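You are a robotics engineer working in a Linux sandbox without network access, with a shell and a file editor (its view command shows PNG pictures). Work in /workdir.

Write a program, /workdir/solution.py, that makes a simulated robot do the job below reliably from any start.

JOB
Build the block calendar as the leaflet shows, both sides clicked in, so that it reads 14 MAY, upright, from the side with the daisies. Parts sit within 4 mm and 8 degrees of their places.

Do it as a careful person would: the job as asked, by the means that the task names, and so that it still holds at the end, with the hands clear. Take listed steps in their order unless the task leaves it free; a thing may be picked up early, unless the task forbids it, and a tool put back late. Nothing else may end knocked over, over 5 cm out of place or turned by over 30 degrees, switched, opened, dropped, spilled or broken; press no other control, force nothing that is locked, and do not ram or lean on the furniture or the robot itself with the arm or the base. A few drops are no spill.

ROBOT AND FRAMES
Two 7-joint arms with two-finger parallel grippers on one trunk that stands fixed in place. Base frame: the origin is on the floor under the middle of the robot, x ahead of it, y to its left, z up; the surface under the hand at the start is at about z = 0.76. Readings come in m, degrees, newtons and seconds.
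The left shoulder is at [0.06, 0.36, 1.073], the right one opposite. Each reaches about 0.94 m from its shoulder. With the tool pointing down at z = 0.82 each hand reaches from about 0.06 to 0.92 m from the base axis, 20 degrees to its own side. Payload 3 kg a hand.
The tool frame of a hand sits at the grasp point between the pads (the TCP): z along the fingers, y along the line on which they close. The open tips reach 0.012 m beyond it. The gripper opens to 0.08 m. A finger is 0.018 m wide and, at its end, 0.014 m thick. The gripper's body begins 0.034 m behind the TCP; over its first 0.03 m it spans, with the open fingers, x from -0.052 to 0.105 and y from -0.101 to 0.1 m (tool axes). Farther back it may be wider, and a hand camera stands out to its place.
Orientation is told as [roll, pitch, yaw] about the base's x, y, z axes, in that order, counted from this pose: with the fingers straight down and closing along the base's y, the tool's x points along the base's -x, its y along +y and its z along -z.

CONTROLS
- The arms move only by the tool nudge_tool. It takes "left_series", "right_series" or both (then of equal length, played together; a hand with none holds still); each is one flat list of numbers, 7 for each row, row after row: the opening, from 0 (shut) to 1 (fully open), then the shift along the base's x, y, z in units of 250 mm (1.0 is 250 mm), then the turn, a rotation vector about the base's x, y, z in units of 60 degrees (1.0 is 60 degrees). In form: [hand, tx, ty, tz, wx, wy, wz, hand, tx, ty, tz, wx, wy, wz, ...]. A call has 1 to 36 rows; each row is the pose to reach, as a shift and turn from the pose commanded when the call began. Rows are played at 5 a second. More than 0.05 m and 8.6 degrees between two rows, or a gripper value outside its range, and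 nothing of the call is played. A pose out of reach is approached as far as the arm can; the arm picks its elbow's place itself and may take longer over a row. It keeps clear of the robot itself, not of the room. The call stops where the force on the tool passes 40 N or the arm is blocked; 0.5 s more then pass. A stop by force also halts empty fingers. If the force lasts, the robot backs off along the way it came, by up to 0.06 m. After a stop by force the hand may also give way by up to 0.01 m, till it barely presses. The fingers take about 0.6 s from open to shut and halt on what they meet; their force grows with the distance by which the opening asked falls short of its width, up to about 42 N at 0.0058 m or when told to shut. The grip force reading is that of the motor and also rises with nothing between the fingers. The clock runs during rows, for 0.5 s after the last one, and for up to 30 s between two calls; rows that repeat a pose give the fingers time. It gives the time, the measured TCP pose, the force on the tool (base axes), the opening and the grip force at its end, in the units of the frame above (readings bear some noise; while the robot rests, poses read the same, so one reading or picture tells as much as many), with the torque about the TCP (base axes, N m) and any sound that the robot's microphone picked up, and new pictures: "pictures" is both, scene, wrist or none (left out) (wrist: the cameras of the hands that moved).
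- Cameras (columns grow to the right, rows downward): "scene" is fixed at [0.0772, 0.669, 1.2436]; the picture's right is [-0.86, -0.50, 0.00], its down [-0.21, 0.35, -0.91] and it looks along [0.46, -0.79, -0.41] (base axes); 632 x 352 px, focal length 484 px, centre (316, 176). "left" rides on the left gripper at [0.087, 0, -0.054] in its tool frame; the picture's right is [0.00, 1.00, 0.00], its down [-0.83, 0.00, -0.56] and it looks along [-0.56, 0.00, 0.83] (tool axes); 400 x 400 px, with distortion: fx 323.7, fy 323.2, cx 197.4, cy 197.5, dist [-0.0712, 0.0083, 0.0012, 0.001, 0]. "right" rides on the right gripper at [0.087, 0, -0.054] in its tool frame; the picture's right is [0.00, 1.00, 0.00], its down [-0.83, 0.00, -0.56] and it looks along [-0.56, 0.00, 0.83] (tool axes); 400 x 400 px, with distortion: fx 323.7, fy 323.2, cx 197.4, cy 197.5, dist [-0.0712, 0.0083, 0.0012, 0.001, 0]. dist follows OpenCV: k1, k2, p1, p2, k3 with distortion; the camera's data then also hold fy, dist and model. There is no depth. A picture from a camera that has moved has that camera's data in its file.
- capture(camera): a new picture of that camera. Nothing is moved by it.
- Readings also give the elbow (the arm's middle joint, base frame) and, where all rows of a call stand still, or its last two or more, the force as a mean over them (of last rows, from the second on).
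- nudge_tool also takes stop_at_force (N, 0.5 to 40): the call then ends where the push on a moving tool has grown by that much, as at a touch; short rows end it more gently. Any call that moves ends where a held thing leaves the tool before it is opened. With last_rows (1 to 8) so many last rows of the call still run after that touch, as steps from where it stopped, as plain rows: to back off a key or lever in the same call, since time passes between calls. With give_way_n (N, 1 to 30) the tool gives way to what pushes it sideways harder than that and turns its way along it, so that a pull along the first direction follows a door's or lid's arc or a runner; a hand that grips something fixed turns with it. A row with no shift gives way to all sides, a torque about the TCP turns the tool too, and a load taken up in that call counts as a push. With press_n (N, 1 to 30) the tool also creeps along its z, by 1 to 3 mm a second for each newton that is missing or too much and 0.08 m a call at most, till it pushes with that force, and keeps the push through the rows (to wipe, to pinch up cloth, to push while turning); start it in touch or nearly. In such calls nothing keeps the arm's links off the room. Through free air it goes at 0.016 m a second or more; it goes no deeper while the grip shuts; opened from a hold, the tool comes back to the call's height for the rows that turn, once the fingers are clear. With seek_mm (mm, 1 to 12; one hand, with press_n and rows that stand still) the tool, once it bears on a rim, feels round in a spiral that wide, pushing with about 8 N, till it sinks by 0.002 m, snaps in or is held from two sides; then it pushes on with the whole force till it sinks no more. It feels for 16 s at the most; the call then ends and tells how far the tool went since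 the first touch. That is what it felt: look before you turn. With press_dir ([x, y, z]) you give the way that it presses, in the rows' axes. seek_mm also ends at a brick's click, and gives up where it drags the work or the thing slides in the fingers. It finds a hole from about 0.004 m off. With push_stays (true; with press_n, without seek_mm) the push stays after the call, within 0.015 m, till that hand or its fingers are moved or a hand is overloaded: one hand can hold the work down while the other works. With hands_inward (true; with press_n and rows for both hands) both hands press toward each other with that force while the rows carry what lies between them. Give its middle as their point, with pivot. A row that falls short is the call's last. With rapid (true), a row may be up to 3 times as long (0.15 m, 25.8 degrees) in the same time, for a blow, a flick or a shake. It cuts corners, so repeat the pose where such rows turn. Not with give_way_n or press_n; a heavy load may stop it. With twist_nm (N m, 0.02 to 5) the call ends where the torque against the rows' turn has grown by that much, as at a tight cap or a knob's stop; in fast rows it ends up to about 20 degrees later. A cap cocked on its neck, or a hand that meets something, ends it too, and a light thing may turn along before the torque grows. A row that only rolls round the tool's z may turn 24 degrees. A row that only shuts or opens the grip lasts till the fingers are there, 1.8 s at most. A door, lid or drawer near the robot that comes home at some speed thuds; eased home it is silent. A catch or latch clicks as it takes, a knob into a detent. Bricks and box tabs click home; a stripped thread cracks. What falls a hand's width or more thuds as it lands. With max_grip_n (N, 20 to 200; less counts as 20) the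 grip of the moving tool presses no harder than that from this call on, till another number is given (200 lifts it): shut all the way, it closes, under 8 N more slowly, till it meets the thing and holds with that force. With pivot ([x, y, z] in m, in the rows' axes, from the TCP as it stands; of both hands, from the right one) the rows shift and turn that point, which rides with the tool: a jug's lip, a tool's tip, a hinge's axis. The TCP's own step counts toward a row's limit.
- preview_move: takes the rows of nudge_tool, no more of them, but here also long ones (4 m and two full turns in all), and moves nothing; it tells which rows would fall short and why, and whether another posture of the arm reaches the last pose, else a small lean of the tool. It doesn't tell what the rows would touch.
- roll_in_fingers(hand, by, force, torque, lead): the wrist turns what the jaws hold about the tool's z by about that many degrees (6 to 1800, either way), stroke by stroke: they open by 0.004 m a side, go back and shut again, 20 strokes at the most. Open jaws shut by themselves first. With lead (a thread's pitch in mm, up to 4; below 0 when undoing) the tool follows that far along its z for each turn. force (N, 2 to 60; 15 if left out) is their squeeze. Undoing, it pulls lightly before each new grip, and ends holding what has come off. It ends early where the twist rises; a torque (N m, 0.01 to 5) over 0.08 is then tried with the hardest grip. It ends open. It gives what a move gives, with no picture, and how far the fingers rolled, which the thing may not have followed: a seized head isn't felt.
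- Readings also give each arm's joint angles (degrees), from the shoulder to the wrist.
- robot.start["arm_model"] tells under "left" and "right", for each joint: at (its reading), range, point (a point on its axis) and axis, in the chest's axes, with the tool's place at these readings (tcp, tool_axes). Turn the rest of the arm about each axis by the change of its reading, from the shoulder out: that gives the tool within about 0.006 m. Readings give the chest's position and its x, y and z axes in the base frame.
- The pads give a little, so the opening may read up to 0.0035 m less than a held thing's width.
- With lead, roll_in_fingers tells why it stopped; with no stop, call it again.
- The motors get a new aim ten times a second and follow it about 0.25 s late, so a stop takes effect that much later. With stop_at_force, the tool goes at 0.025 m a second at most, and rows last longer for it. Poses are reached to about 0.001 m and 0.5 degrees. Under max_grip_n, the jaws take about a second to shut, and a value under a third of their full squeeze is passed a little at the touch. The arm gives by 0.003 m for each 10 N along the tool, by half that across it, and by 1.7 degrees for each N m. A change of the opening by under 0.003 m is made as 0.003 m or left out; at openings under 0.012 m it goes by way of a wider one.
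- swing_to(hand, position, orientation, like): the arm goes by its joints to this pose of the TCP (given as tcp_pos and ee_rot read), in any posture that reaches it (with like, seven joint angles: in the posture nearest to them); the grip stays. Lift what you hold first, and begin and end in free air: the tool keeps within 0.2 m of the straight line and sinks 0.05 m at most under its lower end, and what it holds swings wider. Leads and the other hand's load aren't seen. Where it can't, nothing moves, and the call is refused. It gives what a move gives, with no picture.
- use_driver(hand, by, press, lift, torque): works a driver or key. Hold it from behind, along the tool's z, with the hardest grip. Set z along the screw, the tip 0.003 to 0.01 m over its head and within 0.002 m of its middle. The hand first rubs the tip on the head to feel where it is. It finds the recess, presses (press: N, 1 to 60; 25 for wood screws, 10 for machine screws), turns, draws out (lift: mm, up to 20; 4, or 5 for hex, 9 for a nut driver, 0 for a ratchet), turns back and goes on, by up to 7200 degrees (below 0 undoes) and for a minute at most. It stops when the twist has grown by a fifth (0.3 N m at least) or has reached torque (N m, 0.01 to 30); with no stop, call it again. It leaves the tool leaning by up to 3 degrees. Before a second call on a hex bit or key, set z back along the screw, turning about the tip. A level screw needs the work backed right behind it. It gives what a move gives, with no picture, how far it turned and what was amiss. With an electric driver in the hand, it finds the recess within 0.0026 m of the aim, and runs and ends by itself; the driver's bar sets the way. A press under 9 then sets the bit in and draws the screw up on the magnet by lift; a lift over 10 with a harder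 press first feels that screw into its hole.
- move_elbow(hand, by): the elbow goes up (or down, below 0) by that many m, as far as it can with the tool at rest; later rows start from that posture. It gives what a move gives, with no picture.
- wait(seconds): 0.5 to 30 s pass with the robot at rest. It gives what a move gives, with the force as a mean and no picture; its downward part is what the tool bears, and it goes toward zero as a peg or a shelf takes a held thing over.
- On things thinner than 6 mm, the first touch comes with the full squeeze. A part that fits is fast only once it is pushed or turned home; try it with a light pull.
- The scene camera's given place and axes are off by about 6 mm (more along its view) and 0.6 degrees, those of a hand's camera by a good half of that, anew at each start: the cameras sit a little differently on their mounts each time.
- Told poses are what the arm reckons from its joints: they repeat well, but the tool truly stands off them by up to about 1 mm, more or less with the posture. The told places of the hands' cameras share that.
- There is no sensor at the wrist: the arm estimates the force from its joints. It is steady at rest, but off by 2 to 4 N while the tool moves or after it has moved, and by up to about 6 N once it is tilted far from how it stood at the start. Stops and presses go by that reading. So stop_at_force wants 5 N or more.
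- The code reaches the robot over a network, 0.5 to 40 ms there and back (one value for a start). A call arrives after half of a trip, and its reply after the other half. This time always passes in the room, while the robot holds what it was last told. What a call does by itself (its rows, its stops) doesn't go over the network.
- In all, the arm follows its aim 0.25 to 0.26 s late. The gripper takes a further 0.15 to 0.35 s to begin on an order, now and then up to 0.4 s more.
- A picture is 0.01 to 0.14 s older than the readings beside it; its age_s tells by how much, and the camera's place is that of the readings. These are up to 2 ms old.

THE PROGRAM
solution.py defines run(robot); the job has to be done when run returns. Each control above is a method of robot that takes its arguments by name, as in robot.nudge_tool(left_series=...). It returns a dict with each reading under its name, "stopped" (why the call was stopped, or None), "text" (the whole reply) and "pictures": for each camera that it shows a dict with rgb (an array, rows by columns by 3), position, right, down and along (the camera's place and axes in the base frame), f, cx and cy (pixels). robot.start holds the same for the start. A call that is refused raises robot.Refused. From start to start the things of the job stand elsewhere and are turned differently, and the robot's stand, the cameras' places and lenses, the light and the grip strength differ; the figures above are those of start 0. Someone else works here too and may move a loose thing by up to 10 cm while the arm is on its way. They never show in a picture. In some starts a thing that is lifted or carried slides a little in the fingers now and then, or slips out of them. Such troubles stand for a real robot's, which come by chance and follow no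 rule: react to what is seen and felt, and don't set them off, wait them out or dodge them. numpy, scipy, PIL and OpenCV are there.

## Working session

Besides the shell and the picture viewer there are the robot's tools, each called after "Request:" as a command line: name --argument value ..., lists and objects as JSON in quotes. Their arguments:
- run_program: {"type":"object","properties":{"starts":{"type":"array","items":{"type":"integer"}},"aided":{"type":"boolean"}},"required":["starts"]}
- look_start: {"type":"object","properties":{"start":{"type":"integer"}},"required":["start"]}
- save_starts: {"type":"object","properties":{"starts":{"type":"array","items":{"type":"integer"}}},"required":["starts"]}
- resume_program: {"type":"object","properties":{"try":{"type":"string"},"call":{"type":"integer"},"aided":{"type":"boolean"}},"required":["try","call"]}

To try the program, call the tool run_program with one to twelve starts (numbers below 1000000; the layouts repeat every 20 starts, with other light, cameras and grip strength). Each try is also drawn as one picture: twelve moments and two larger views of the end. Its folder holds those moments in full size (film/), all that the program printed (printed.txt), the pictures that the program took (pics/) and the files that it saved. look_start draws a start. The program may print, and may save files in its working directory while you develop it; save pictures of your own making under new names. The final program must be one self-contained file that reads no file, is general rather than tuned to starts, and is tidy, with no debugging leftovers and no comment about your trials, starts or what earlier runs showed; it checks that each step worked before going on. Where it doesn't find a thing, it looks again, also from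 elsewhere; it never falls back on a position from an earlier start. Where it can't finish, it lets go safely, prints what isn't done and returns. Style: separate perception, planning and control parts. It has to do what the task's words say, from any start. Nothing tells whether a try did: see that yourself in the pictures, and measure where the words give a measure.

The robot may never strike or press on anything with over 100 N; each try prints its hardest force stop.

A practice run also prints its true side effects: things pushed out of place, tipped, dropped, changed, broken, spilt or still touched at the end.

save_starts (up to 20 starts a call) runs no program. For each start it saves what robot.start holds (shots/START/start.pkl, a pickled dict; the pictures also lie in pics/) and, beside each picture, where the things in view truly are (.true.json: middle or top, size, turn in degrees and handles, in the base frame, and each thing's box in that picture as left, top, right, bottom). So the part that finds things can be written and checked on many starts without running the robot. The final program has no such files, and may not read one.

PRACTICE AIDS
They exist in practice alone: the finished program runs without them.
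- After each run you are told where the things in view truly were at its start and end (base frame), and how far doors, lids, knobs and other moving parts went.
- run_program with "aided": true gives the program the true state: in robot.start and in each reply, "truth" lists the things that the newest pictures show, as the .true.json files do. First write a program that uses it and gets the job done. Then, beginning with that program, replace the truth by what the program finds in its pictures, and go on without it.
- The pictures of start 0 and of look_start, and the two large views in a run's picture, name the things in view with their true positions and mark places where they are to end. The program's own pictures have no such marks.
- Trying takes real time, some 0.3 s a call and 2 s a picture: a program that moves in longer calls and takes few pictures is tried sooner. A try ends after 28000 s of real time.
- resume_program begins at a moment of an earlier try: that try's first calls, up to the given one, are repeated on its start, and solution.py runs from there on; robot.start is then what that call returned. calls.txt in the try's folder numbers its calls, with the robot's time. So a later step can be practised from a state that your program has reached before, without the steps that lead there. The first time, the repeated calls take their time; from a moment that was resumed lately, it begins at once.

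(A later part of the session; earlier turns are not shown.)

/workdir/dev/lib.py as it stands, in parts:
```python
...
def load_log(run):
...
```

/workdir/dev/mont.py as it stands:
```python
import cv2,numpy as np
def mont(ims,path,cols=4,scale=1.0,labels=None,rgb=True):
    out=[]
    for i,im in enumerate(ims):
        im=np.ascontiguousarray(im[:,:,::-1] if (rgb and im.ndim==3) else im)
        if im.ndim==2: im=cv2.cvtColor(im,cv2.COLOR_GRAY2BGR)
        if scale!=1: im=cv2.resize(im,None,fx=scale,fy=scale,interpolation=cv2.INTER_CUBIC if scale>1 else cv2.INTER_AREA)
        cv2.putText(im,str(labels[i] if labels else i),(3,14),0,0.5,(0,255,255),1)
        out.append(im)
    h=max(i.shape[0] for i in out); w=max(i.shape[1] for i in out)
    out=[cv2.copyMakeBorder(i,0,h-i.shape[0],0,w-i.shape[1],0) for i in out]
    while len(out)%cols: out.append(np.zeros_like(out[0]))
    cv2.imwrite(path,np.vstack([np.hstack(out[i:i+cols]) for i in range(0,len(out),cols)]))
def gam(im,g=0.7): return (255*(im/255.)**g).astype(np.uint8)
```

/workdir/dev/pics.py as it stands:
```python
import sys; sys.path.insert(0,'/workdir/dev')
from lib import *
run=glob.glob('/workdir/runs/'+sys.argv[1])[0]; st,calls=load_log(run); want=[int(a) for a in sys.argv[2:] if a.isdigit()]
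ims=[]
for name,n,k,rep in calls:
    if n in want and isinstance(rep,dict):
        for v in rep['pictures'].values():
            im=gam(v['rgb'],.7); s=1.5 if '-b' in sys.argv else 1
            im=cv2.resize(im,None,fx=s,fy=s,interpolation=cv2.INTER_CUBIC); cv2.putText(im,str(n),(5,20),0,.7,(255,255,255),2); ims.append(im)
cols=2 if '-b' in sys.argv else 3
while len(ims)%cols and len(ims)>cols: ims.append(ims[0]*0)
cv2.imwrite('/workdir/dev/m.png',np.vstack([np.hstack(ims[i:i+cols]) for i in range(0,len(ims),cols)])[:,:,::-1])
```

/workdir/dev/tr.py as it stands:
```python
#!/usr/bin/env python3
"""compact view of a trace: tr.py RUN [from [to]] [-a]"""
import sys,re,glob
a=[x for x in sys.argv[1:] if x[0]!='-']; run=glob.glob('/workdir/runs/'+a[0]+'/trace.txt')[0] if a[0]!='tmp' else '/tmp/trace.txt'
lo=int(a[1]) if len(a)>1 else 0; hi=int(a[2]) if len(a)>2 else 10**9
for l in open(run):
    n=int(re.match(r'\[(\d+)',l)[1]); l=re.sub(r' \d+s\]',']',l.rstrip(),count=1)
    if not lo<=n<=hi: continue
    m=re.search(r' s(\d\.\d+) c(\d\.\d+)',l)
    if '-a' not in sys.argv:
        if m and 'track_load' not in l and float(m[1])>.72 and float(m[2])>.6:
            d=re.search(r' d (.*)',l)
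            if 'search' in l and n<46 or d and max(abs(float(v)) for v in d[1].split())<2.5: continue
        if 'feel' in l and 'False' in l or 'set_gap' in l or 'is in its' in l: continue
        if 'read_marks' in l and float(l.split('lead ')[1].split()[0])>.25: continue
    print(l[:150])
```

```bash
cd /workdir; python3 dev/tr.py 028_start11 76 200 -a | cut -c1-140
```

```text
[77] feel right False z 0.8331 err 0.5 0.3 -0.2 0.1 0.3 0.0 F [-0.3, -1.3, 0.2]
[79] set_gap right 8.1 36N q [ 26.  66.  34.  58. -34.  65.  57.]
[80] _call right stopped in row 7 (right hand): the held thing left the tool; the commanded pose is now the measured one | -0.1 0.2 -4.0 0.1
[80] >> Trying again: the left side slipped out of the fingers.
[83] track left side s0.54 c0.85 v1.00 n27 d 5.0 -0.6 0.2 -0.0 0.1 -2.3
[83] search left side s0.49 c0.86 v1.00 n35 dbt0.07 at [0.604 0.163 0.784]
[85] track left side s0.43 c0.84 v1.00 n36 d -6.1 -2.3 -0.4 0.1 -0.1 6.0
[85] search left side s0.34 c0.91 v0.74 n27 dbt0.07 at [0.612 0.143 0.785]
[85] track left side s0.43 c0.85 v1.00 n69 d -3.2 -1.7 2.5 -1.6 -33.6 -5.4
[85] track left side s0.42 c0.85 v1.00 n67 d -6.4 -0.5 -0.1 -0.1 -0.0 -1.4
[85] search_tumbled left side s0.42 c0.85 v1.00 n67 dbt0.09 n=2 at [0.614 0.183 0.817] tilt 0 d -6.4 -0.5 -0.1 -0.1 -0.0 -1.4
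[87] track left side s0.61 c0.87 v1.00 n34 d -4.5 0.2 -3.3 -0.6 -0.4 1.5
[87] search left side s0.47 c0.89 v1.00 n40 dbt0.06 at [0.618 0.155 0.786]
[87] track left side s0.41 c0.83 v1.00 n104 d -0.0 -0.0 3.5 0.1 -0.1 -0.0
[87] track left side s0.46 c0.83 v1.00 n99 d -0.2 0.4 3.2 0.6 0.3 0.7
[87] search_tumbled left side s0.46 c0.83 v1.00 n99 dbt0.09 n=3 at [0.615 0.184 0.817] tilt 0 d -0.2 0.4 3.2 0.6 0.3 0.7
[88] search left side s0.48 c0.90 v1.00 n40 dbt0.06 at [0.618 0.155 0.786]
[88] search left side s0.48 c0.90 v1.00 n40 dbt0.06 at [0.618 0.155 0.786]
[88] hunt left side lead [0.618 0.155 0.786]
[89] track left side s0.51 c0.90 v1.00 n39 d 1.1 -0.2 0.9 0.3 6.2 -0.1
[89] search left side s0.47 c0.89 v1.00 n40 dbt0.06 at [0.618 0.154 0.786]
[91] track left side s0.56 c0.92 v0.99 n31 d -6.5 6.0 -1.3 4.3 -0.6 0.0
[91] search left side s0.45 c0.92 v1.00 n23 dbt0.10 at [0.613 0.161 0.785]
[91] track left side s0.34 c0.91 v1.00 n52 d -1.7 5.8 -3.4 -1.8 0.1 -0.0
[91] track left side s0.39 c0.91 v0.78 n59 d 4.8 0.5 -2.5 -5.0 12.8 0.7
[91] search_tumbled left side s0.34 c0.91 v1.00 n52 dbt0.09 n=2 at [0.617 0.16  0.784] tilt 0 d 4.1 0.1 -2.0 -4.8 -7.3 -0.7
[93] track left side s0.38 c0.89 v1.00 n40 d -3.9 -5.0 -2.2 -4.8 -7.4 -0.2
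[93] search left side s0.43 c0.78 v1.00 n46 dbt0.05 at [0.612 0.144 0.785]
[93] track left side s0.72 c0.91 v0.87 n85 d -2.3 -7.0 -3.6 -22.7 5.6 2.3
[93] track left side s0.27 c0.88 v1.00 n106 d 4.1 -1.7 -1.7 -4.9 -7.4 -0.2
[93] search_tumbled left side s0.72 c0.91 v0.87 n85 dbt0.33 n=3 at [0.615 0.184 0.807] tilt 0 d 2.5 24.0 21.3 -94.7 -5.8 5.7
[95] search left side s0.65 c0.89 v1.00 n23 dbt0.09 at [0.627 0.203 0.784]
[95] track left side s0.56 c0.91 v0.53 n8 d -0.1 0.4 -14.8 0.0 -0.6 -0.2
[95] hunt left side lead [0.627 0.203 0.769]
[97] track left side s0.25 c0.92 v0.48 n10 d 0.3 -0.4 -0.0 -0.0 -0.0 1.6
[97] search left side s0.51 c0.71 v1.00 n18 dbt0.12 at [0.688 0.299 0.763]
[99] track left side s0.21 c0.11 v0.64 n17 d 5.2 2.1 0.1 0.0 -0.0 -3.6
[99] search left side s0.43 c0.77 v1.00 n42 dbt0.06 at [0.597 0.161 0.784]
[99] track left side s0.52 c0.78 v1.00 n76 d -0.1 0.0 -0.5 -0.3 -1.6 0.0
[99] track left side s0.13 c0.47 v0.61 n28 d -0.0 0.7 -0.0 0.0 -0.0 -0.8
[99] search_tumbled left side s0.52 c0.78 v1.00 n76 dbt0.09 n=2 at [0.615 0.184 0.817] tilt 0 d -11.7 -18.9 47.2 85.7 -32.5 32.3
[101] track left side s0.06 c0.07 v0.54 n16 d -0.7 0.6 0.0 -0.0 -0.0 -0.2
[101] search left side s0.37 c0.79 v1.00 n34 dbt0.10 at [0.615 0.179 0.783]
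[101] track left side s0.47 c0.78 v1.00 n117 d -0.0 0.0 1.6 0.0 -0.2 -0.0
[101] track left side s0.13 c0.34 v0.64 n45 d 0.9 2.6 -0.0 -0.0 -0.0 -2.3
[101] search_tumbled left side s0.47 c0.78 v1.00 n117 dbt0.07 n=3 at [0.615 0.184 0.82 ] tilt 0 d -11.7 -18.9 50.5 -85.9 32.5 32.4
[101] >> Trying again: the left side isn't seen well enough.
[102] search left side s0.36 c0.80 v1.00 n34 dbt0.10 at [0.615 0.179 0.783]
[102] search left side s0.36 c0.80 v1.00 n34 dbt0.10 at [0.615 0.179 0.783]
[106] track_calendar s0.93 c0.84 v1.44 n86 d 0.5 1.3 -0.1 0.1 -0.0 -0.1
[106] search left side s0.74 c0.74 v0.48 n6 dbt0.06 at [0.63  0.122 0.783]
[106] track left side s0.53 c0.61 v0.38 n6 d 1.0 -1.4 -2.2 -6.3 -1.2 -0.0
[106] hunt left side lead [0.63  0.122 0.783]
[108] track left side s0.35 c0.07 v0.62 n23 d 4.4 9.0 -13.0 -0.8 0.2 -1.9
[108] search left side s0.45 c0.92 v1.00 n23 dbt0.15 at [0.607 0.202 0.784]
[110] track left side s0.47 c0.45 v0.99 n31 d -1.2 -0.0 0.4 -7.5 1.7 -0.9
[110] search left side s0.44 c0.80 v1.00 n24 dbt0.04 at [0.613 0.136 0.785]
[110] track left side s0.24 c0.79 v1.00 n47 d 3.8 0.5 -8.6 5.2 18.1 0.6
[110] track left side s0.24 c0.02 v0.66 n45 d 4.6 3.6 -12.9 -0.8 0.2 -1.6
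[110] search_tumbled left side s0.24 c0.79 v1.00 n47 dbt0.07 n=2 at [0.617 0.142 0.783] tilt 0 d -13.0 20.5 0.9 -0.4 0.8 -92.1
[112] track left side s0.19 c0.13 v0.69 n19 d -0.6 0.5 -13.1 -0.8 0.2 -2.6
[112] search left side s0.48 c0.90 v0.89 n15 dbt0.14 at [0.659 0.229 0.77 ]
[112] track left side s0.31 c0.82 v1.00 n96 d 0.7 7.1 4.5 38.7 -3.0 -1.1
[112] track left side s0.22 c0.06 v0.66 n62 d 4.8 3.9 -12.9 -0.8 0.2 -3.7
[112] search_tumbled left side s0.31 c0.82 v1.00 n96 dbt0.09 n=3 at [0.615 0.174 0.817] tilt 0 d -15.3 52.7 34.6 48.9 -79.3 46.3
[114] search left side s0.51 c0.75 v1.00 n24 dbt0.12 at [0.612 0.175 0.784]
[114] search left side s0.51 c0.75 v1.00 n24 dbt0.12 at [0.612 0.175 0.784]
[118] track_calendar s0.95 c0.71 v1.24 n74 d -0.0 -0.7 -0.1 -0.2 0.0 -0.2
[118] search left side s0.49 c0.70 v0.33 n5 dbt0.07 at [0.607 0.135 0.784]
[118] search left side s0.49 c0.70 v0.33 n5 dbt0.07 at [0.607 0.135 0.784]
[123] track_calendar s0.98 c0.79 v1.08 n65 d 0.1 -0.8 -0.3 0.0 0.0 -0.2
[123] search left side s0.52 c0.82 v1.00 n28 dbt0.08 at [0.598 0.159 0.784]
[123] search left side s0.52 c0.82 v1.00 n28 dbt0.08 at [0.598 0.159 0.784]
[123] hunt left side lead [0.598 0.159 0.784]
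[125] track left side s0.46 c0.79 v1.00 n30 d -2.8 0.6 -0.2 -0.5 0.7 -2.2
[125] search left side s0.56 c0.80 v1.00 n30 dbt0.07 at [0.595 0.16  0.785]
[127] track_calendar s0.98 c0.88 v0.47 n28 d 0.1 -0.4 0.1 0.0 -0.0 0.3
[127] search roof s0.58 c0.68 v0.53 n25 dbt0.04 at [0.549 0.021 0.798]
[127] track left side s0.45 c0.71 v1.00 n32 d 7.4 4.5 -0.1 -0.5 0.7 2.6
[127] search left side s0.51 c0.65 v1.00 n34 dbt0.09 at [0.607 0.175 0.783]
[127] track left side s0.40 c0.60 v1.00 n64 d -0.7 1.3 -0.7 -3.4 3.5 -2.6
[127] track left side s0.41 c0.67 v1.00 n63 d -3.0 0.6 0.0 -0.5 0.8 -2.2
[127] search_tumbled left side s0.41 c0.67 v1.00 n63 dbt0.05 n=2 at [0.595 0.16  0.784] tilt 0 d -3.0 0.6 0.0 -0.5 0.8 -2.2
[129] track_calendar s1.00 c0.78 v0.65 n39 d 0.2 0.1 0.1 -0.1 0.0 0.2
[129] search yellow bar s0.51 c0.45 v1.00 n4 dbt0.01 at [ 0.522 -0.2    0.772]
[129] track green bar s0.44 c0.88 v0.85 n4 d 1.2 -0.9 0.0 -0.0 0.0 0.7
[129] track left side s0.20 c0.47 v1.00 n27 d 6.7 0.8 -0.2 -0.5 0.7 1.0
[129] search left side s0.51 c0.76 v0.85 n12 dbt0.20 at [ 0.545 -0.084  0.838]
[129] track left side s0.32 c0.58 v1.00 n94 d 0.0 -0.0 -0.1 -0.0 -0.1 -0.0
[129] track left side s0.32 c0.58 v1.00 n94 d -3.1 0.7 0.0 -0.5 0.8 -2.1
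[129] search_tumbled left side s0.32 c0.58 v1.00 n94 dbt0.06 n=3 at [0.595 0.16  0.784] tilt 0 d -3.1 0.7 0.0 -0.5 0.8 -2.1
[131] track_calendar s1.00 c0.83 v0.47 n28 d -0.3 -0.5 -0.2 0.1 -0.1 0.0
[131] search roof s0.57 c0.85 v0.47 n20 dbt0.08 at [ 0.57  -0.028  0.787]
[131] search left side s0.57 c0.63 v1.00 n25 dbt0.07 at [0.612 0.175 0.783]
[131] search left side s0.57 c0.63 v1.00 n25 dbt0.07 at [0.612 0.175 0.783]
[131] hunt left side lead [0.612 0.175 0.783]
[133] track_calendar s0.99 c0.81 v0.62 n37 d 0.1 0.1 0.1 -0.1 0.0 -0.2
[133] track left side s0.34 c0.55 v1.00 n32 d 0.0 0.5 -0.0 0.5 0.3 4.4
[133] search left side s0.55 c0.60 v1.00 n33 dbt0.08 at [0.62  0.176 0.783]
[135] track_calendar s0.97 c0.87 v0.39 n23 d 0.3 0.2 -0.0 0.1 0.0 0.1
[135] search roof s0.54 c0.82 v0.56 n20 dbt0.08 at [0.549 0.015 0.798]
[135] track left side s0.26 c0.60 v1.00 n31 d -0.6 -2.0 -0.0 0.5 0.3 0.9
[135] track left side s0.35 c0.76 v1.00 n56 d 0.0 0.1 -0.1 0.3 -0.3 -0.4
[135] track left side s0.33 c0.61 v1.00 n56 d -1.1 -1.1 -0.0 0.5 0.3 3.5
[135] search_tumbled left side s0.35 c0.76 v1.00 n56 dbt0.08 n=2 at [0.62  0.153 0.809] tilt 47 d 7.5 -22.6 25.3 47.5 -0.8 -11.5
[137] track left side s0.27 c0.75 v1.00 n32 d 4.2 -3.5 0.1 0.5 0.3 -5.5
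[137] search left side s0.38 c0.71 v1.00 n24 dbt0.11 at [0.619 0.177 0.784]
[137] track left side s0.37 c0.69 v1.00 n92 d 0.1 0.1 -0.2 -1.2 0.4 -0.8
[137] track left side s0.29 c0.64 v1.00 n96 d -0.1 0.2 0.1 0.5 0.4 3.9
[137] search_tumbled left side s0.37 c0.69 v1.00 n92 dbt0.05 n=3 at [0.599 0.16  0.79 ] tilt 13 d -13.4 -14.8 6.1 16.1 4.8 -126.2
[137] >> Trying again: the left side isn't seen well enough.
[138] search left side s0.54 c0.57 v0.95 n16 dbt0.11 at [0.68  0.202 0.771]
[138] search left side s0.54 c0.57 v0.95 n16 dbt0.11 at [0.68  0.202 0.771]
[142] track_calendar s0.88 c0.87 v1.12 n67 d -0.2 0.9 0.0 0.1 0.0 0.1
[147] track_calendar s0.99 c0.74 v1.23 n74 d -0.2 0.4 0.1 -0.0 0.0 -0.2
[147] search left side s0.65 c0.79 v0.54 n7 dbt0.03 at [0.596 0.136 0.784]
[147] track left side s0.48 c0.79 v0.54 n8 d 0.6 0.6 -0.5 0.2 0.3 1.3
[147] hunt left side lead [0.596 0.136 0.784]
[149] track left side s0.17 c0.61 v1.00 n29 d 3.1 3.2 -0.5 0.2 0.3 1.2
[149] search left side s0.42 c0.65 v0.91 n12 dbt0.11 at [0.674 0.211 0.769]
[151] track left side s0.20 c0.57 v1.00 n31 d 2.4 -0.5 -0.5 0.1 0.3 5.0
[151] search left side s0.47 c0.93 v0.82 n10 dbt0.19 at [0.635 0.235 0.769]
[151] track left side s0.64 c0.87 v1.00 n51 d -0.0 -0.5 0.1 -1.0 0.0 -0.9
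[151] track left side s0.16 c0.55 v1.00 n60 d 2.5 -0.3 -0.6 0.2 0.3 4.7
[151] search_tumbled left side s0.64 c0.87 v1.00 n51 dbt0.09 n=2 at [0.656 0.101 0.792] tilt 47 d 60.5 -35.3 8.4 -10.4 46.5 -24.7
[151] sits left side False off -97.5 70.9 -16.5 -2.9 -63.2 63.7
[155] search_gift_box s0.63 c0.76 v1.00 n135 at (array([ 0.7702, -0.4088,  0.8591]), np.float64(89.83649055383094))
[155] >> Trying again: there is no way to move the left side.
[157] search pink cube s0.54 c0.91 v0.30 n7 dbt0.04 at [0.547 0.241 0.784]
[157] track left side s0.10 c0.19 v0.86 n22 d 0.2 1.7 -23.0 2.9 -47.0 6.8
[157] search left side s0.47 c0.86 v1.00 n24 dbt0.05 at [0.612 0.143 0.783]
[157] track left side s0.52 c0.85 v1.00 n27 d -0.0 -1.1 0.4 -1.4 -0.1 -0.1
[158] search pink cube s0.79 c0.91 v0.26 n7 dbt0.05 at [0.547 0.245 0.785]
[158] track left side s0.49 c0.85 v1.00 n27 d -0.0 0.1 0.0 -0.0 -0.0 0.0
[158] search left side s0.45 c0.86 v1.00 n24 dbt0.06 at [0.612 0.143 0.783]
[160] track left side s0.45 c0.84 v1.00 n31 d 5.4 3.0 0.1 -0.1 0.1 -0.5
[160] search left side s0.46 c0.81 v1.00 n31 dbt0.05 at [0.618 0.143 0.785]
[160] track left side s0.31 c0.79 v1.00 n57 d 0.0 0.5 -1.3 -1.2 -0.1 0.1
[160] track left side s0.31 c0.79 v1.00 n57 d -0.0 0.3 -0.1 0.1 -0.0 0.2
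[160] search_tumbled left side s0.31 c0.79 v1.00 n57 dbt0.06 n=2 at [0.612 0.142 0.783] tilt 0 d -0.0 0.3 -0.1 0.1 -0.0 0.2
[162] track left side s0.31 c0.68 v1.00 n23 d 0.5 -1.2 -0.0 -0.0 0.0 0.3
[162] search left side s0.44 c0.91 v1.00 n23 dbt0.12 at [0.613 0.171 0.783]
[162] track left side s0.29 c0.87 v1.00 n71 d 0.1 -0.9 -3.3 1.2 11.4 -0.5
[162] track left side s0.26 c0.76 v1.00 n72 d 0.1 0.4 -0.1 0.0 -0.0 -0.2
[162] search_tumbled left side s0.29 c0.87 v1.00 n71 dbt0.08 n=3 at [0.617 0.149 0.783] tilt 0 d 4.5 7.8 -0.4 0.1 0.1 -179.9
[163] search left side s0.44 c0.91 v1.00 n23 dbt0.12 at [0.613 0.158 0.783]
[163] search left side s0.44 c0.91 v1.00 n23 dbt0.12 at [0.613 0.158 0.783]
[167] track_calendar s0.96 c0.83 v1.32 n79 d 0.3 0.5 -0.1 0.1 -0.0 0.1
[167] search left side s0.70 c0.88 v1.00 n8 dbt0.07 at [0.619 0.134 0.784]
[167] track left side s0.70 c0.90 v1.00 n8 d 0.0 1.6 -0.6 -1.0 0.1 0.9
[167] hunt left side lead [0.619 0.136 0.784]
[169] track left side s0.50 c0.80 v1.00 n31 d 0.1 2.8 5.6 -5.8 7.9 1.0
[169] search left side s0.44 c0.91 v1.00 n26 dbt0.12 at [0.618 0.17  0.784]
[171] track left side s0.24 c0.69 v1.00 n40 d -0.4 2.8 -5.6 5.8 -7.9 -0.9
[171] search left side s0.46 c0.79 v1.00 n40 dbt0.05 at [0.61  0.143 0.783]
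[171] track left side s0.47 c0.86 v1.00 n68 d 0.1 0.1 2.3 -1.5 0.5 -0.4
[171] track left side s0.30 c0.74 v1.00 n60 d -0.0 2.9 -5.8 5.8 -7.8 -0.7
[171] search_tumbled left side s0.47 c0.86 v1.00 n68 dbt0.09 n=2 at [0.615 0.184 0.819] tilt 0 d -3.8 45.8 30.3 95.7 -5.8 -6.9
[173] track left side s0.25 c0.40 v1.00 n35 d 7.4 1.4 -5.4 5.8 -7.9 -0.8
[173] search left side s0.46 c0.89 v1.00 n41 dbt0.05 at [0.606 0.16  0.785]
[173] track left side s0.22 c0.65 v1.00 n91 d -0.4 0.2 -7.5 10.5 -9.1 -1.9
[173] track left side s0.23 c0.65 v1.00 n91 d -0.1 1.4 -5.9 5.8 -7.8 -0.3
[173] search_tumbled left side s0.23 c0.65 v1.00 n91 dbt0.06 n=3 at [0.619 0.14  0.783] tilt 0 d -0.1 1.4 -5.9 5.8 -7.8 -0.3
[175] search left side s0.47 c0.93 v1.00 n26 dbt0.06 at [0.611 0.16  0.785]
[175] search left side s0.47 c0.93 v1.00 n26 dbt0.06 at [0.611 0.16  0.785]
[175] hunt left side lead [0.611 0.16  0.785]
[177] track left side s0.51 c0.89 v1.00 n30 d 1.5 0.4 -1.1 -0.5 0.7 -1.5
[177] search left side s0.51 c0.88 v1.00 n30 dbt0.10 at [0.612 0.162 0.784]
[179] track left side s0.37 c0.91 v1.00 n30 d -0.3 5.4 0.2 -0.1 -0.1 -0.3
[179] search left side s0.42 c0.90 v1.00 n29 dbt0.10 at [0.612 0.157 0.784]
[179] track left side s0.44 c0.87 v1.00 n60 d -0.1 -0.0 0.2 -0.1 -0.1 -0.0
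[179] track left side s0.48 c0.91 v1.00 n61 d -0.1 -1.9 0.2 -0.0 -0.0 -0.3
[179] search_tumbled left side s0.48 c0.91 v1.00 n61 dbt0.09 n=2 at [0.612 0.159 0.784] tilt 0 d -0.1 -1.9 0.2 -0.0 -0.0 -0.3
[179] >> Trying again: the left side isn't seen well enough.
[180] track left side s0.40 c0.91 v1.00 n30 d -0.2 5.4 0.2 -0.1 -0.1 -0.2
[180] search left side s0.41 c0.90 v1.00 n32 dbt0.10 at [0.612 0.157 0.784]
[182] track left side s0.41 c0.92 v1.00 n25 d 4.6 -5.6 -0.1 0.0 -0.0 -0.2
[182] search left side s0.53 c0.93 v0.82 n13 dbt0.18 at [0.601 0.234 0.769]
[182] track left side s0.94 c0.92 v0.87 n56 d 0.0 -0.1 -4.7 -0.4 -0.0 0.0
[182] track left side s0.33 c0.88 v1.00 n62 d 5.5 -1.6 0.2 -0.0 -0.0 -0.2
[182] search_tumbled left side s0.94 c0.92 v0.87 n56 dbt0.34 n=2 at [0.616 0.184 0.807] tilt 0 d 3.1 23.8 23.5 90.0 0.2 -0.3
[182] sits left side False off -180.3 30.7 -2.4 -0.0 -0.1 -0.4
[182] TRANSFER left side left w8 [ 0.  0. 15.] [0.615 0.184 0.822] yaw -0 tilt 0 -> [0.586 0.004 0.824] yaw 0 tilt 0 True
[185] track left side s0.95 c0.92 v0.87 n23 d -0.5 -0.7 -0.0 -0.0 0.0 0.3
[188] feel left False z 0.8221 err 0.6 0.2 -0.1 -0.2 0.0 -0.2 F [0.9, 0.0, 1.1]
[190] set_gap left 8.1 36N q [  8.  29.  10. 120.  -8.  32.  23.]
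[193] track_load left side s1.00 c0.89 v0.75 n28 d(tool) -0.1 0.7 0.4 0.1 -0.0 0.1
[193] track_calendar s0.84 c0.83 v1.24 n74 d -0.1 -0.9 0.1 -0.1 0.2 0.1
[193] search roof s0.54 c0.60 v1.00 n87 dbt0.07 at [ 0.56  -0.017  0.788]
[194] feel left True z 0.8254 err -0.1 -0.2 1.3 0.3 -0.3 0.1 F [1.1, 0.9, 1.4]
[195] feel left True z 0.8241 err 0.5 -0.3 33.7 -0.3 -0.0 -0.1 F [1.3, 1.5, 2.3] snap
```

```bash
cd /workdir; python3 dev/pics.py 028_start11 $(python3 - <<'E'
exec(open('/workdir/dev/lib.py').read())
st,calls=load_log('/workdir/runs/028_start11')
c=[n for name,n,k,rep in calls if name=='capture' and 80<=n<=105][:6]
print(*c)
E
)
```

```text
(no output)
```

View /workdir/dev/m.png

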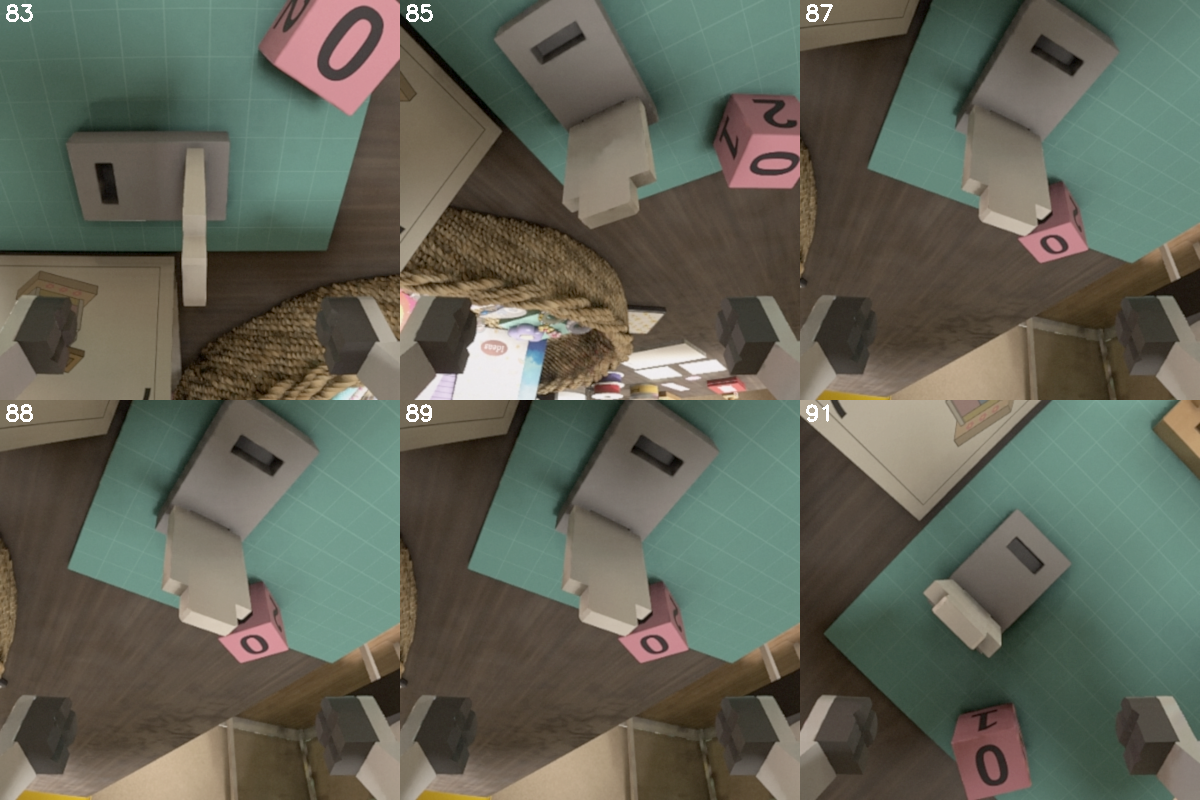

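```bash
cd /workdir; python3 dev/tr.py 028_start17 76 215 -a | grep -v "track_cal\|search left\|set_gap\|feel" | cut -c1-140 | head -50; cat > dev/caps.py <<'E'
import sys,subprocess
exec(open('/workdir/dev/lib.py').read())
st,calls=load_log(glob.glob('/workdir/runs/'+sys.argv[1])[0])
c=[n for name,n,k,rep in calls if name=='capture' and int(sys.argv[2])<=n<=int(sys.argv[3])][:int(sys.argv[4]) if len(sys.argv)>4 else 6]
subprocess.run(['python3','/workdir/dev/pics.py',sys.argv[1],*map(str,c)]); print(c)
E
python3 dev/caps.py 028_start17 80 110 3
```

```text
[80] CHAOS dropped left side travel [0.607 0.286 0.9  ]
[80] >> Trying again: the left side slipped out of the fingers.
[83] track left side s0.34 c0.48 v1.00 n31 d 5.2 0.9 0.1 -0.1 0.0 -1.1
[85] search roof s0.57 c0.81 v1.00 n29 dbt0.07 at [0.565 0.128 0.787]
[85] search orange bar s0.66 c0.35 v0.73 n4 dbt0.00 at [ 0.626 -0.026  0.772]
[85] track left side s0.19 c0.28 v1.00 n38 d -6.1 1.4 -0.1 -0.0 -0.0 -1.6
[85] track left side s0.62 c0.91 v1.00 n45 d 0.4 0.2 -0.0 0.6 -0.8 0.7
[85] track left side s0.20 c0.41 v1.00 n59 d -0.3 1.7 -0.2 -0.0 -0.0 0.6
[85] search_tumbled left side s0.62 c0.91 v1.00 n45 dbt0.34 n=2 at [0.65  0.227 0.806] tilt 46 d 42.9 -58.9 -10.3 -92.9 57.5 20.9
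[87] track left side s0.12 c0.17 v1.00 n40 d -5.0 -3.7 0.2 0.0 -0.0 -0.7
[87] track left side s0.47 c0.69 v0.84 n28 d -0.1 0.1 0.6 -1.3 2.3 0.3
[87] track left side s0.30 c0.72 v1.00 n92 d -1.1 -1.3 -3.6 -2.2 3.5 -0.9
[87] track left side s0.18 c0.66 v1.00 n101 d 0.5 -1.9 -0.3 1.6 -5.7 0.0
[87] search_tumbled left side s0.30 c0.72 v1.00 n92 dbt0.08 n=3 at [0.607 0.317 0.784] tilt 0 d -12.5 4.6 -0.3 1.6 -5.7 -0.3
[89] search roof s0.61 c0.82 v0.59 n23 dbt0.09 at [0.569 0.121 0.787]
[89] hunt left side lead [0.618 0.313 0.783]
[91] track left side s0.57 c0.77 v0.87 n32 d 1.2 3.7 -1.7 -1.4 6.0 0.0
[93] search roof s0.68 c0.78 v0.74 n18 dbt0.06 at [0.565 0.134 0.787]
[93] track left side s0.34 c0.53 v1.00 n32 d 1.9 0.4 1.9 2.2 -5.8 -0.9
[93] track left side s0.38 c0.76 v1.00 n54 d 0.3 -0.2 -0.5 -0.1 0.5 -1.4
[93] track left side s0.32 c0.65 v1.00 n66 d 1.0 0.6 2.1 2.2 -5.8 -0.1
[93] search_tumbled left side s0.32 c0.65 v1.00 n66 dbt0.07 n=2 at [0.62  0.317 0.784] tilt 0 d 1.0 0.6 2.1 2.2 -5.8 -0.1
[95] track left side s0.23 c0.62 v1.00 n28 d 8.0 -3.4 2.0 2.3 -5.9 -0.2
[95] track left side s0.28 c0.70 v1.00 n99 d -2.5 1.8 1.2 -2.0 5.6 -0.9
[95] track left side s0.23 c0.66 v1.00 n96 d 0.9 0.6 2.1 2.2 -5.8 -0.1
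[95] search_tumbled left side s0.28 c0.70 v1.00 n99 dbt0.06 n=3 at [0.607 0.317 0.784] tilt 0 d -12.9 0.6 2.0 2.3 -5.9 -0.5
[105] hunt left side lead [0.599 0.293 0.784]
[107] track left side s0.26 c0.64 v1.00 n31 d 0.6 3.6 -0.4 0.2 -0.0 0.6
[109] track left side s0.38 c0.72 v1.00 n32 d 2.4 1.8 3.3 -2.1 4.4 -7.5
[109] track left side s0.34 c0.78 v1.00 n58 d -6.7 2.7 -1.0 -14.6 11.4 -2.1
[109] track left side s0.22 c0.65 v1.00 n56 d -0.3 5.0 -0.4 0.2 -0.0 2.0
[109] search_tumbled left side s0.34 c0.78 v1.00 n58 dbt0.10 n=2 at [0.615 0.341 0.817] tilt 0 d 16.2 48.1 33.1 76.4 49.4 -24.8
[111] track left side s0.22 c0.54 v1.00 n31 d 3.6 5.5 -0.4 0.2 -0.0 4.3
[111] track left side s0.49 c0.84 v1.00 n82 d -1.0 0.7 -0.1 -2.5 -4.8 0.6
[111] track left side s0.21 c0.59 v1.00 n90 d 0.7 3.4 -0.3 0.1 -0.0 0.3
[111] search_tumbled left side s0.49 c0.84 v1.00 n82 dbt0.06 n=3 at [0.615 0.334 0.82 ] tilt 0 d 15.8 41.6 35.9 -83.9 -37.8 -38.1
[111] >> Trying again: the left side isn't seen well enough.
[122] hunt left side lead [0.617 0.168 0.842]
[124] search roof s0.52 c0.72 v0.58 n26 dbt0.06 at [0.551 0.143 0.799]
[124] track left side s0.53 c0.70 v1.00 n29 d 5.5 0.2 2.5 -1.5 2.0 -0.6
[126] unwind left q [-24.3, -25.7, 0.4, 148.2, 0.1, 57.3, -24.0]
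[128] search roof s0.49 c0.59 v0.86 n45 dbt0.05 at [0.59  0.11  0.842]
[128] search orange bar s0.83 c0.40 v0.65 n15 dbt0.05 at [0.611 0.1   0.8  ]
[128] track left side s0.33 c0.06 v0.73 n12 d -9.5 0.0 -74.9 0.3 -3.7 -0.8
[128] track left side s0.34 c0.77 v0.74 n17 d -1.0 2.0 -0.4 0.2 0.5 3.8
[130] track left side s0.27 c0.70 v1.00 n24 d -2.0 0.4 -0.0 -0.0 0.0 0.6
[132] track left side s0.25 c0.72 v1.00 n35 d -1.6 -2.9 -0.0 0.0 -0.0 1.0
[132] track left side s0.45 c0.86 v1.00 n77 d 0.6 1.9 -6.5 3.3 -1.3 -3.1
[132] track left side s0.20 c0.72 v1.00 n65 d -1.7 0.6 0.1 -0.0 0.0 0.4
[132] search_tumbled left side s0.45 c0.86 v1.00 n77 dbt0.09 n=2 at [0.615 0.335 0.817] tilt 0 d -5.8 35.2 33.9 -86.5 27.7 24.5
[83, 85, 87]
```

View /workdir/dev/m.png

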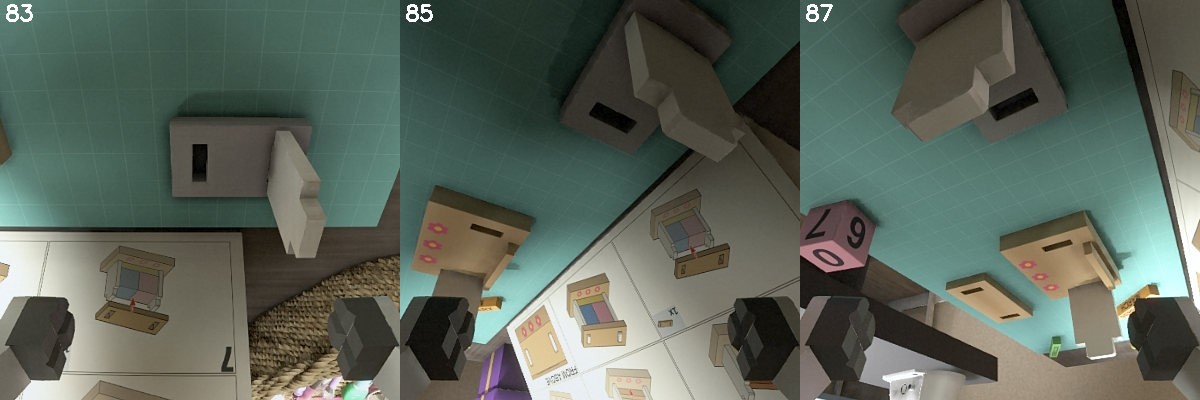

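```bash
cd /workdir; python3 dev/tr.py 028_start5 330 375 -a | grep -v "track_cal\|set_gap\|feel" | cut -c1-140 | head -50;  python3 dev/caps.py 028_start5 337 400 9
```

```text
[336] CHAOS dropped pink cube travel [0.747 0.136 0.927]
[336] >> Trying again: the pink cube slipped out of the fingers.
[339] track pink cube s0.41 c0.10 v0.94 n23 d -3.4 0.7 -0.2 -0.0 -0.0 -3.7
[344] track blue cube s0.74 c0.54 v1.00 n28 d -4.5 3.7 0.1 0.1 0.1 -5.8
[344] search pink cube s0.43 c0.76 v0.73 n25 dbt0.10 at [0.639 0.257 0.784]
[344] search pink cube s0.43 c0.76 v0.73 n25 dbt0.10 at [0.639 0.257 0.784]
[349] hunt pink cube lead [0.639 0.257 0.784]
[351] search roof s0.72 c0.77 v0.42 n19 dbt0.04 at [0.707 0.121 0.788]
[351] track pink cube s0.15 c0.08 v1.00 n23 d -1.2 -6.0 0.3 0.4 1.4 1.9
[351] search pink cube s0.53 c0.95 v0.80 n19 dbt0.14 at [0.7   0.265 0.786]
[351] track pink cube s0.56 c0.95 v0.84 n19 d 2.4 -0.2 6.6 1.0 7.4 -2.1
[354] track blue cube s0.63 c0.28 v1.00 n21 d -0.6 -0.8 0.0 -0.0 -0.1 0.3
[354] track pink cube s0.15 c0.00 v1.00 n17 d 1.0 5.1 -8.4 -0.7 -9.3 -1.7
[354] search pink cube s0.42 c0.71 v0.79 n17 dbt0.09 at [0.631 0.266 0.784]
[354] track pink cube s0.49 c0.72 v0.77 n21 d 0.7 0.2 0.4 1.6 -0.3 2.1
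[355] track blue cube s0.63 c0.33 v0.85 n21 d -0.8 -0.5 -0.0 -0.0 -0.1 -0.5
[355] track pink cube s0.49 c0.73 v0.79 n16 d -0.1 -0.3 -0.0 0.0 -0.0 1.6
[355] search pink cube s0.50 c0.74 v0.80 n14 dbt0.09 at [0.631 0.265 0.784]
[357] track pink cube s0.29 c0.10 v0.81 n22 d 2.1 -4.2 -0.1 0.0 0.0 1.2
[357] search pink cube s0.66 c0.97 v0.56 n13 dbt0.15 at [0.656 0.335 0.785]
[357] track pink cube s0.62 c0.98 v0.56 n13 d -0.4 1.5 -0.8 -0.7 0.6 -1.1
[360] track pink cube s0.10 c0.00 v1.00 n17 d -0.3 2.4 -0.0 -0.0 0.1 -2.1
[360] search pink cube s0.68 c0.89 v0.85 n21 dbt0.12 at [0.666 0.248 0.783]
[360] track pink cube s0.60 c0.90 v0.84 n21 d -0.8 0.1 0.9 0.6 -1.9 0.8
[362] track blue cube s0.64 c0.39 v0.91 n21 d 0.1 -0.0 -0.1 -0.0 -0.0 1.0
[362] track pink cube s0.20 c0.34 v0.95 n20 d -3.3 -2.1 0.1 -0.0 0.1 -0.5
[362] search pink cube s0.46 c0.66 v0.96 n23 dbt0.08 at [0.624 0.253 0.784]
[364] track pink cube s0.31 c0.10 v0.90 n28 d -3.9 2.6 0.1 -0.0 0.1 4.9
[364] search pink cube s0.76 c0.98 v0.68 n13 dbt0.14 at [0.641 0.343 0.785]
[364] track pink cube s0.66 c0.98 v0.71 n13 d -0.3 1.5 -0.8 -0.7 0.0 0.1
[367] track pink cube s0.00 c0.00 v1.00 n17 d 0.1 -0.5 -0.1 -0.0 0.0 0.0
[367] search pink cube s0.59 c0.87 v0.83 n10 dbt0.09 at [0.67  0.244 0.784]
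[367] track pink cube s0.66 c0.86 v0.79 n10 d -1.5 2.2 0.4 0.3 1.0 -0.5
[367] >> Trying again: the pink cube isn't seen well enough.
[369] track blue cube s0.73 c0.40 v0.95 n22 d 0.5 -0.3 -0.0 0.0 0.0 0.4
[369] track pink cube s0.19 c0.32 v1.00 n22 d 0.1 -0.4 0.0 0.0 0.0 1.3
[369] search pink cube s0.47 c0.74 v0.82 n17 dbt0.10 at [0.628 0.26  0.784]
[371] track pink cube s0.27 c0.05 v1.00 n28 d -5.9 -3.6 0.0 0.0 -0.0 2.4
[371] search pink cube s0.78 c0.98 v0.72 n13 dbt0.14 at [0.639 0.345 0.784]
[371] track pink cube s0.67 c0.98 v0.72 n13 d -0.1 0.4 -0.2 -0.6 0.1 0.2
[374] track pink cube s0.11 c0.00 v1.00 n17 d 2.8 -7.0 -0.0 -0.0 0.0 0.8
[374] search pink cube s0.60 c0.86 v0.82 n10 dbt0.10 at [0.67  0.244 0.784]
[374] track pink cube s0.46 c0.84 v0.81 n12 d -2.0 3.5 0.1 -0.2 0.8 -0.5
[339, 340, 342, 344, 347, 349, 351, 354, 355]
```

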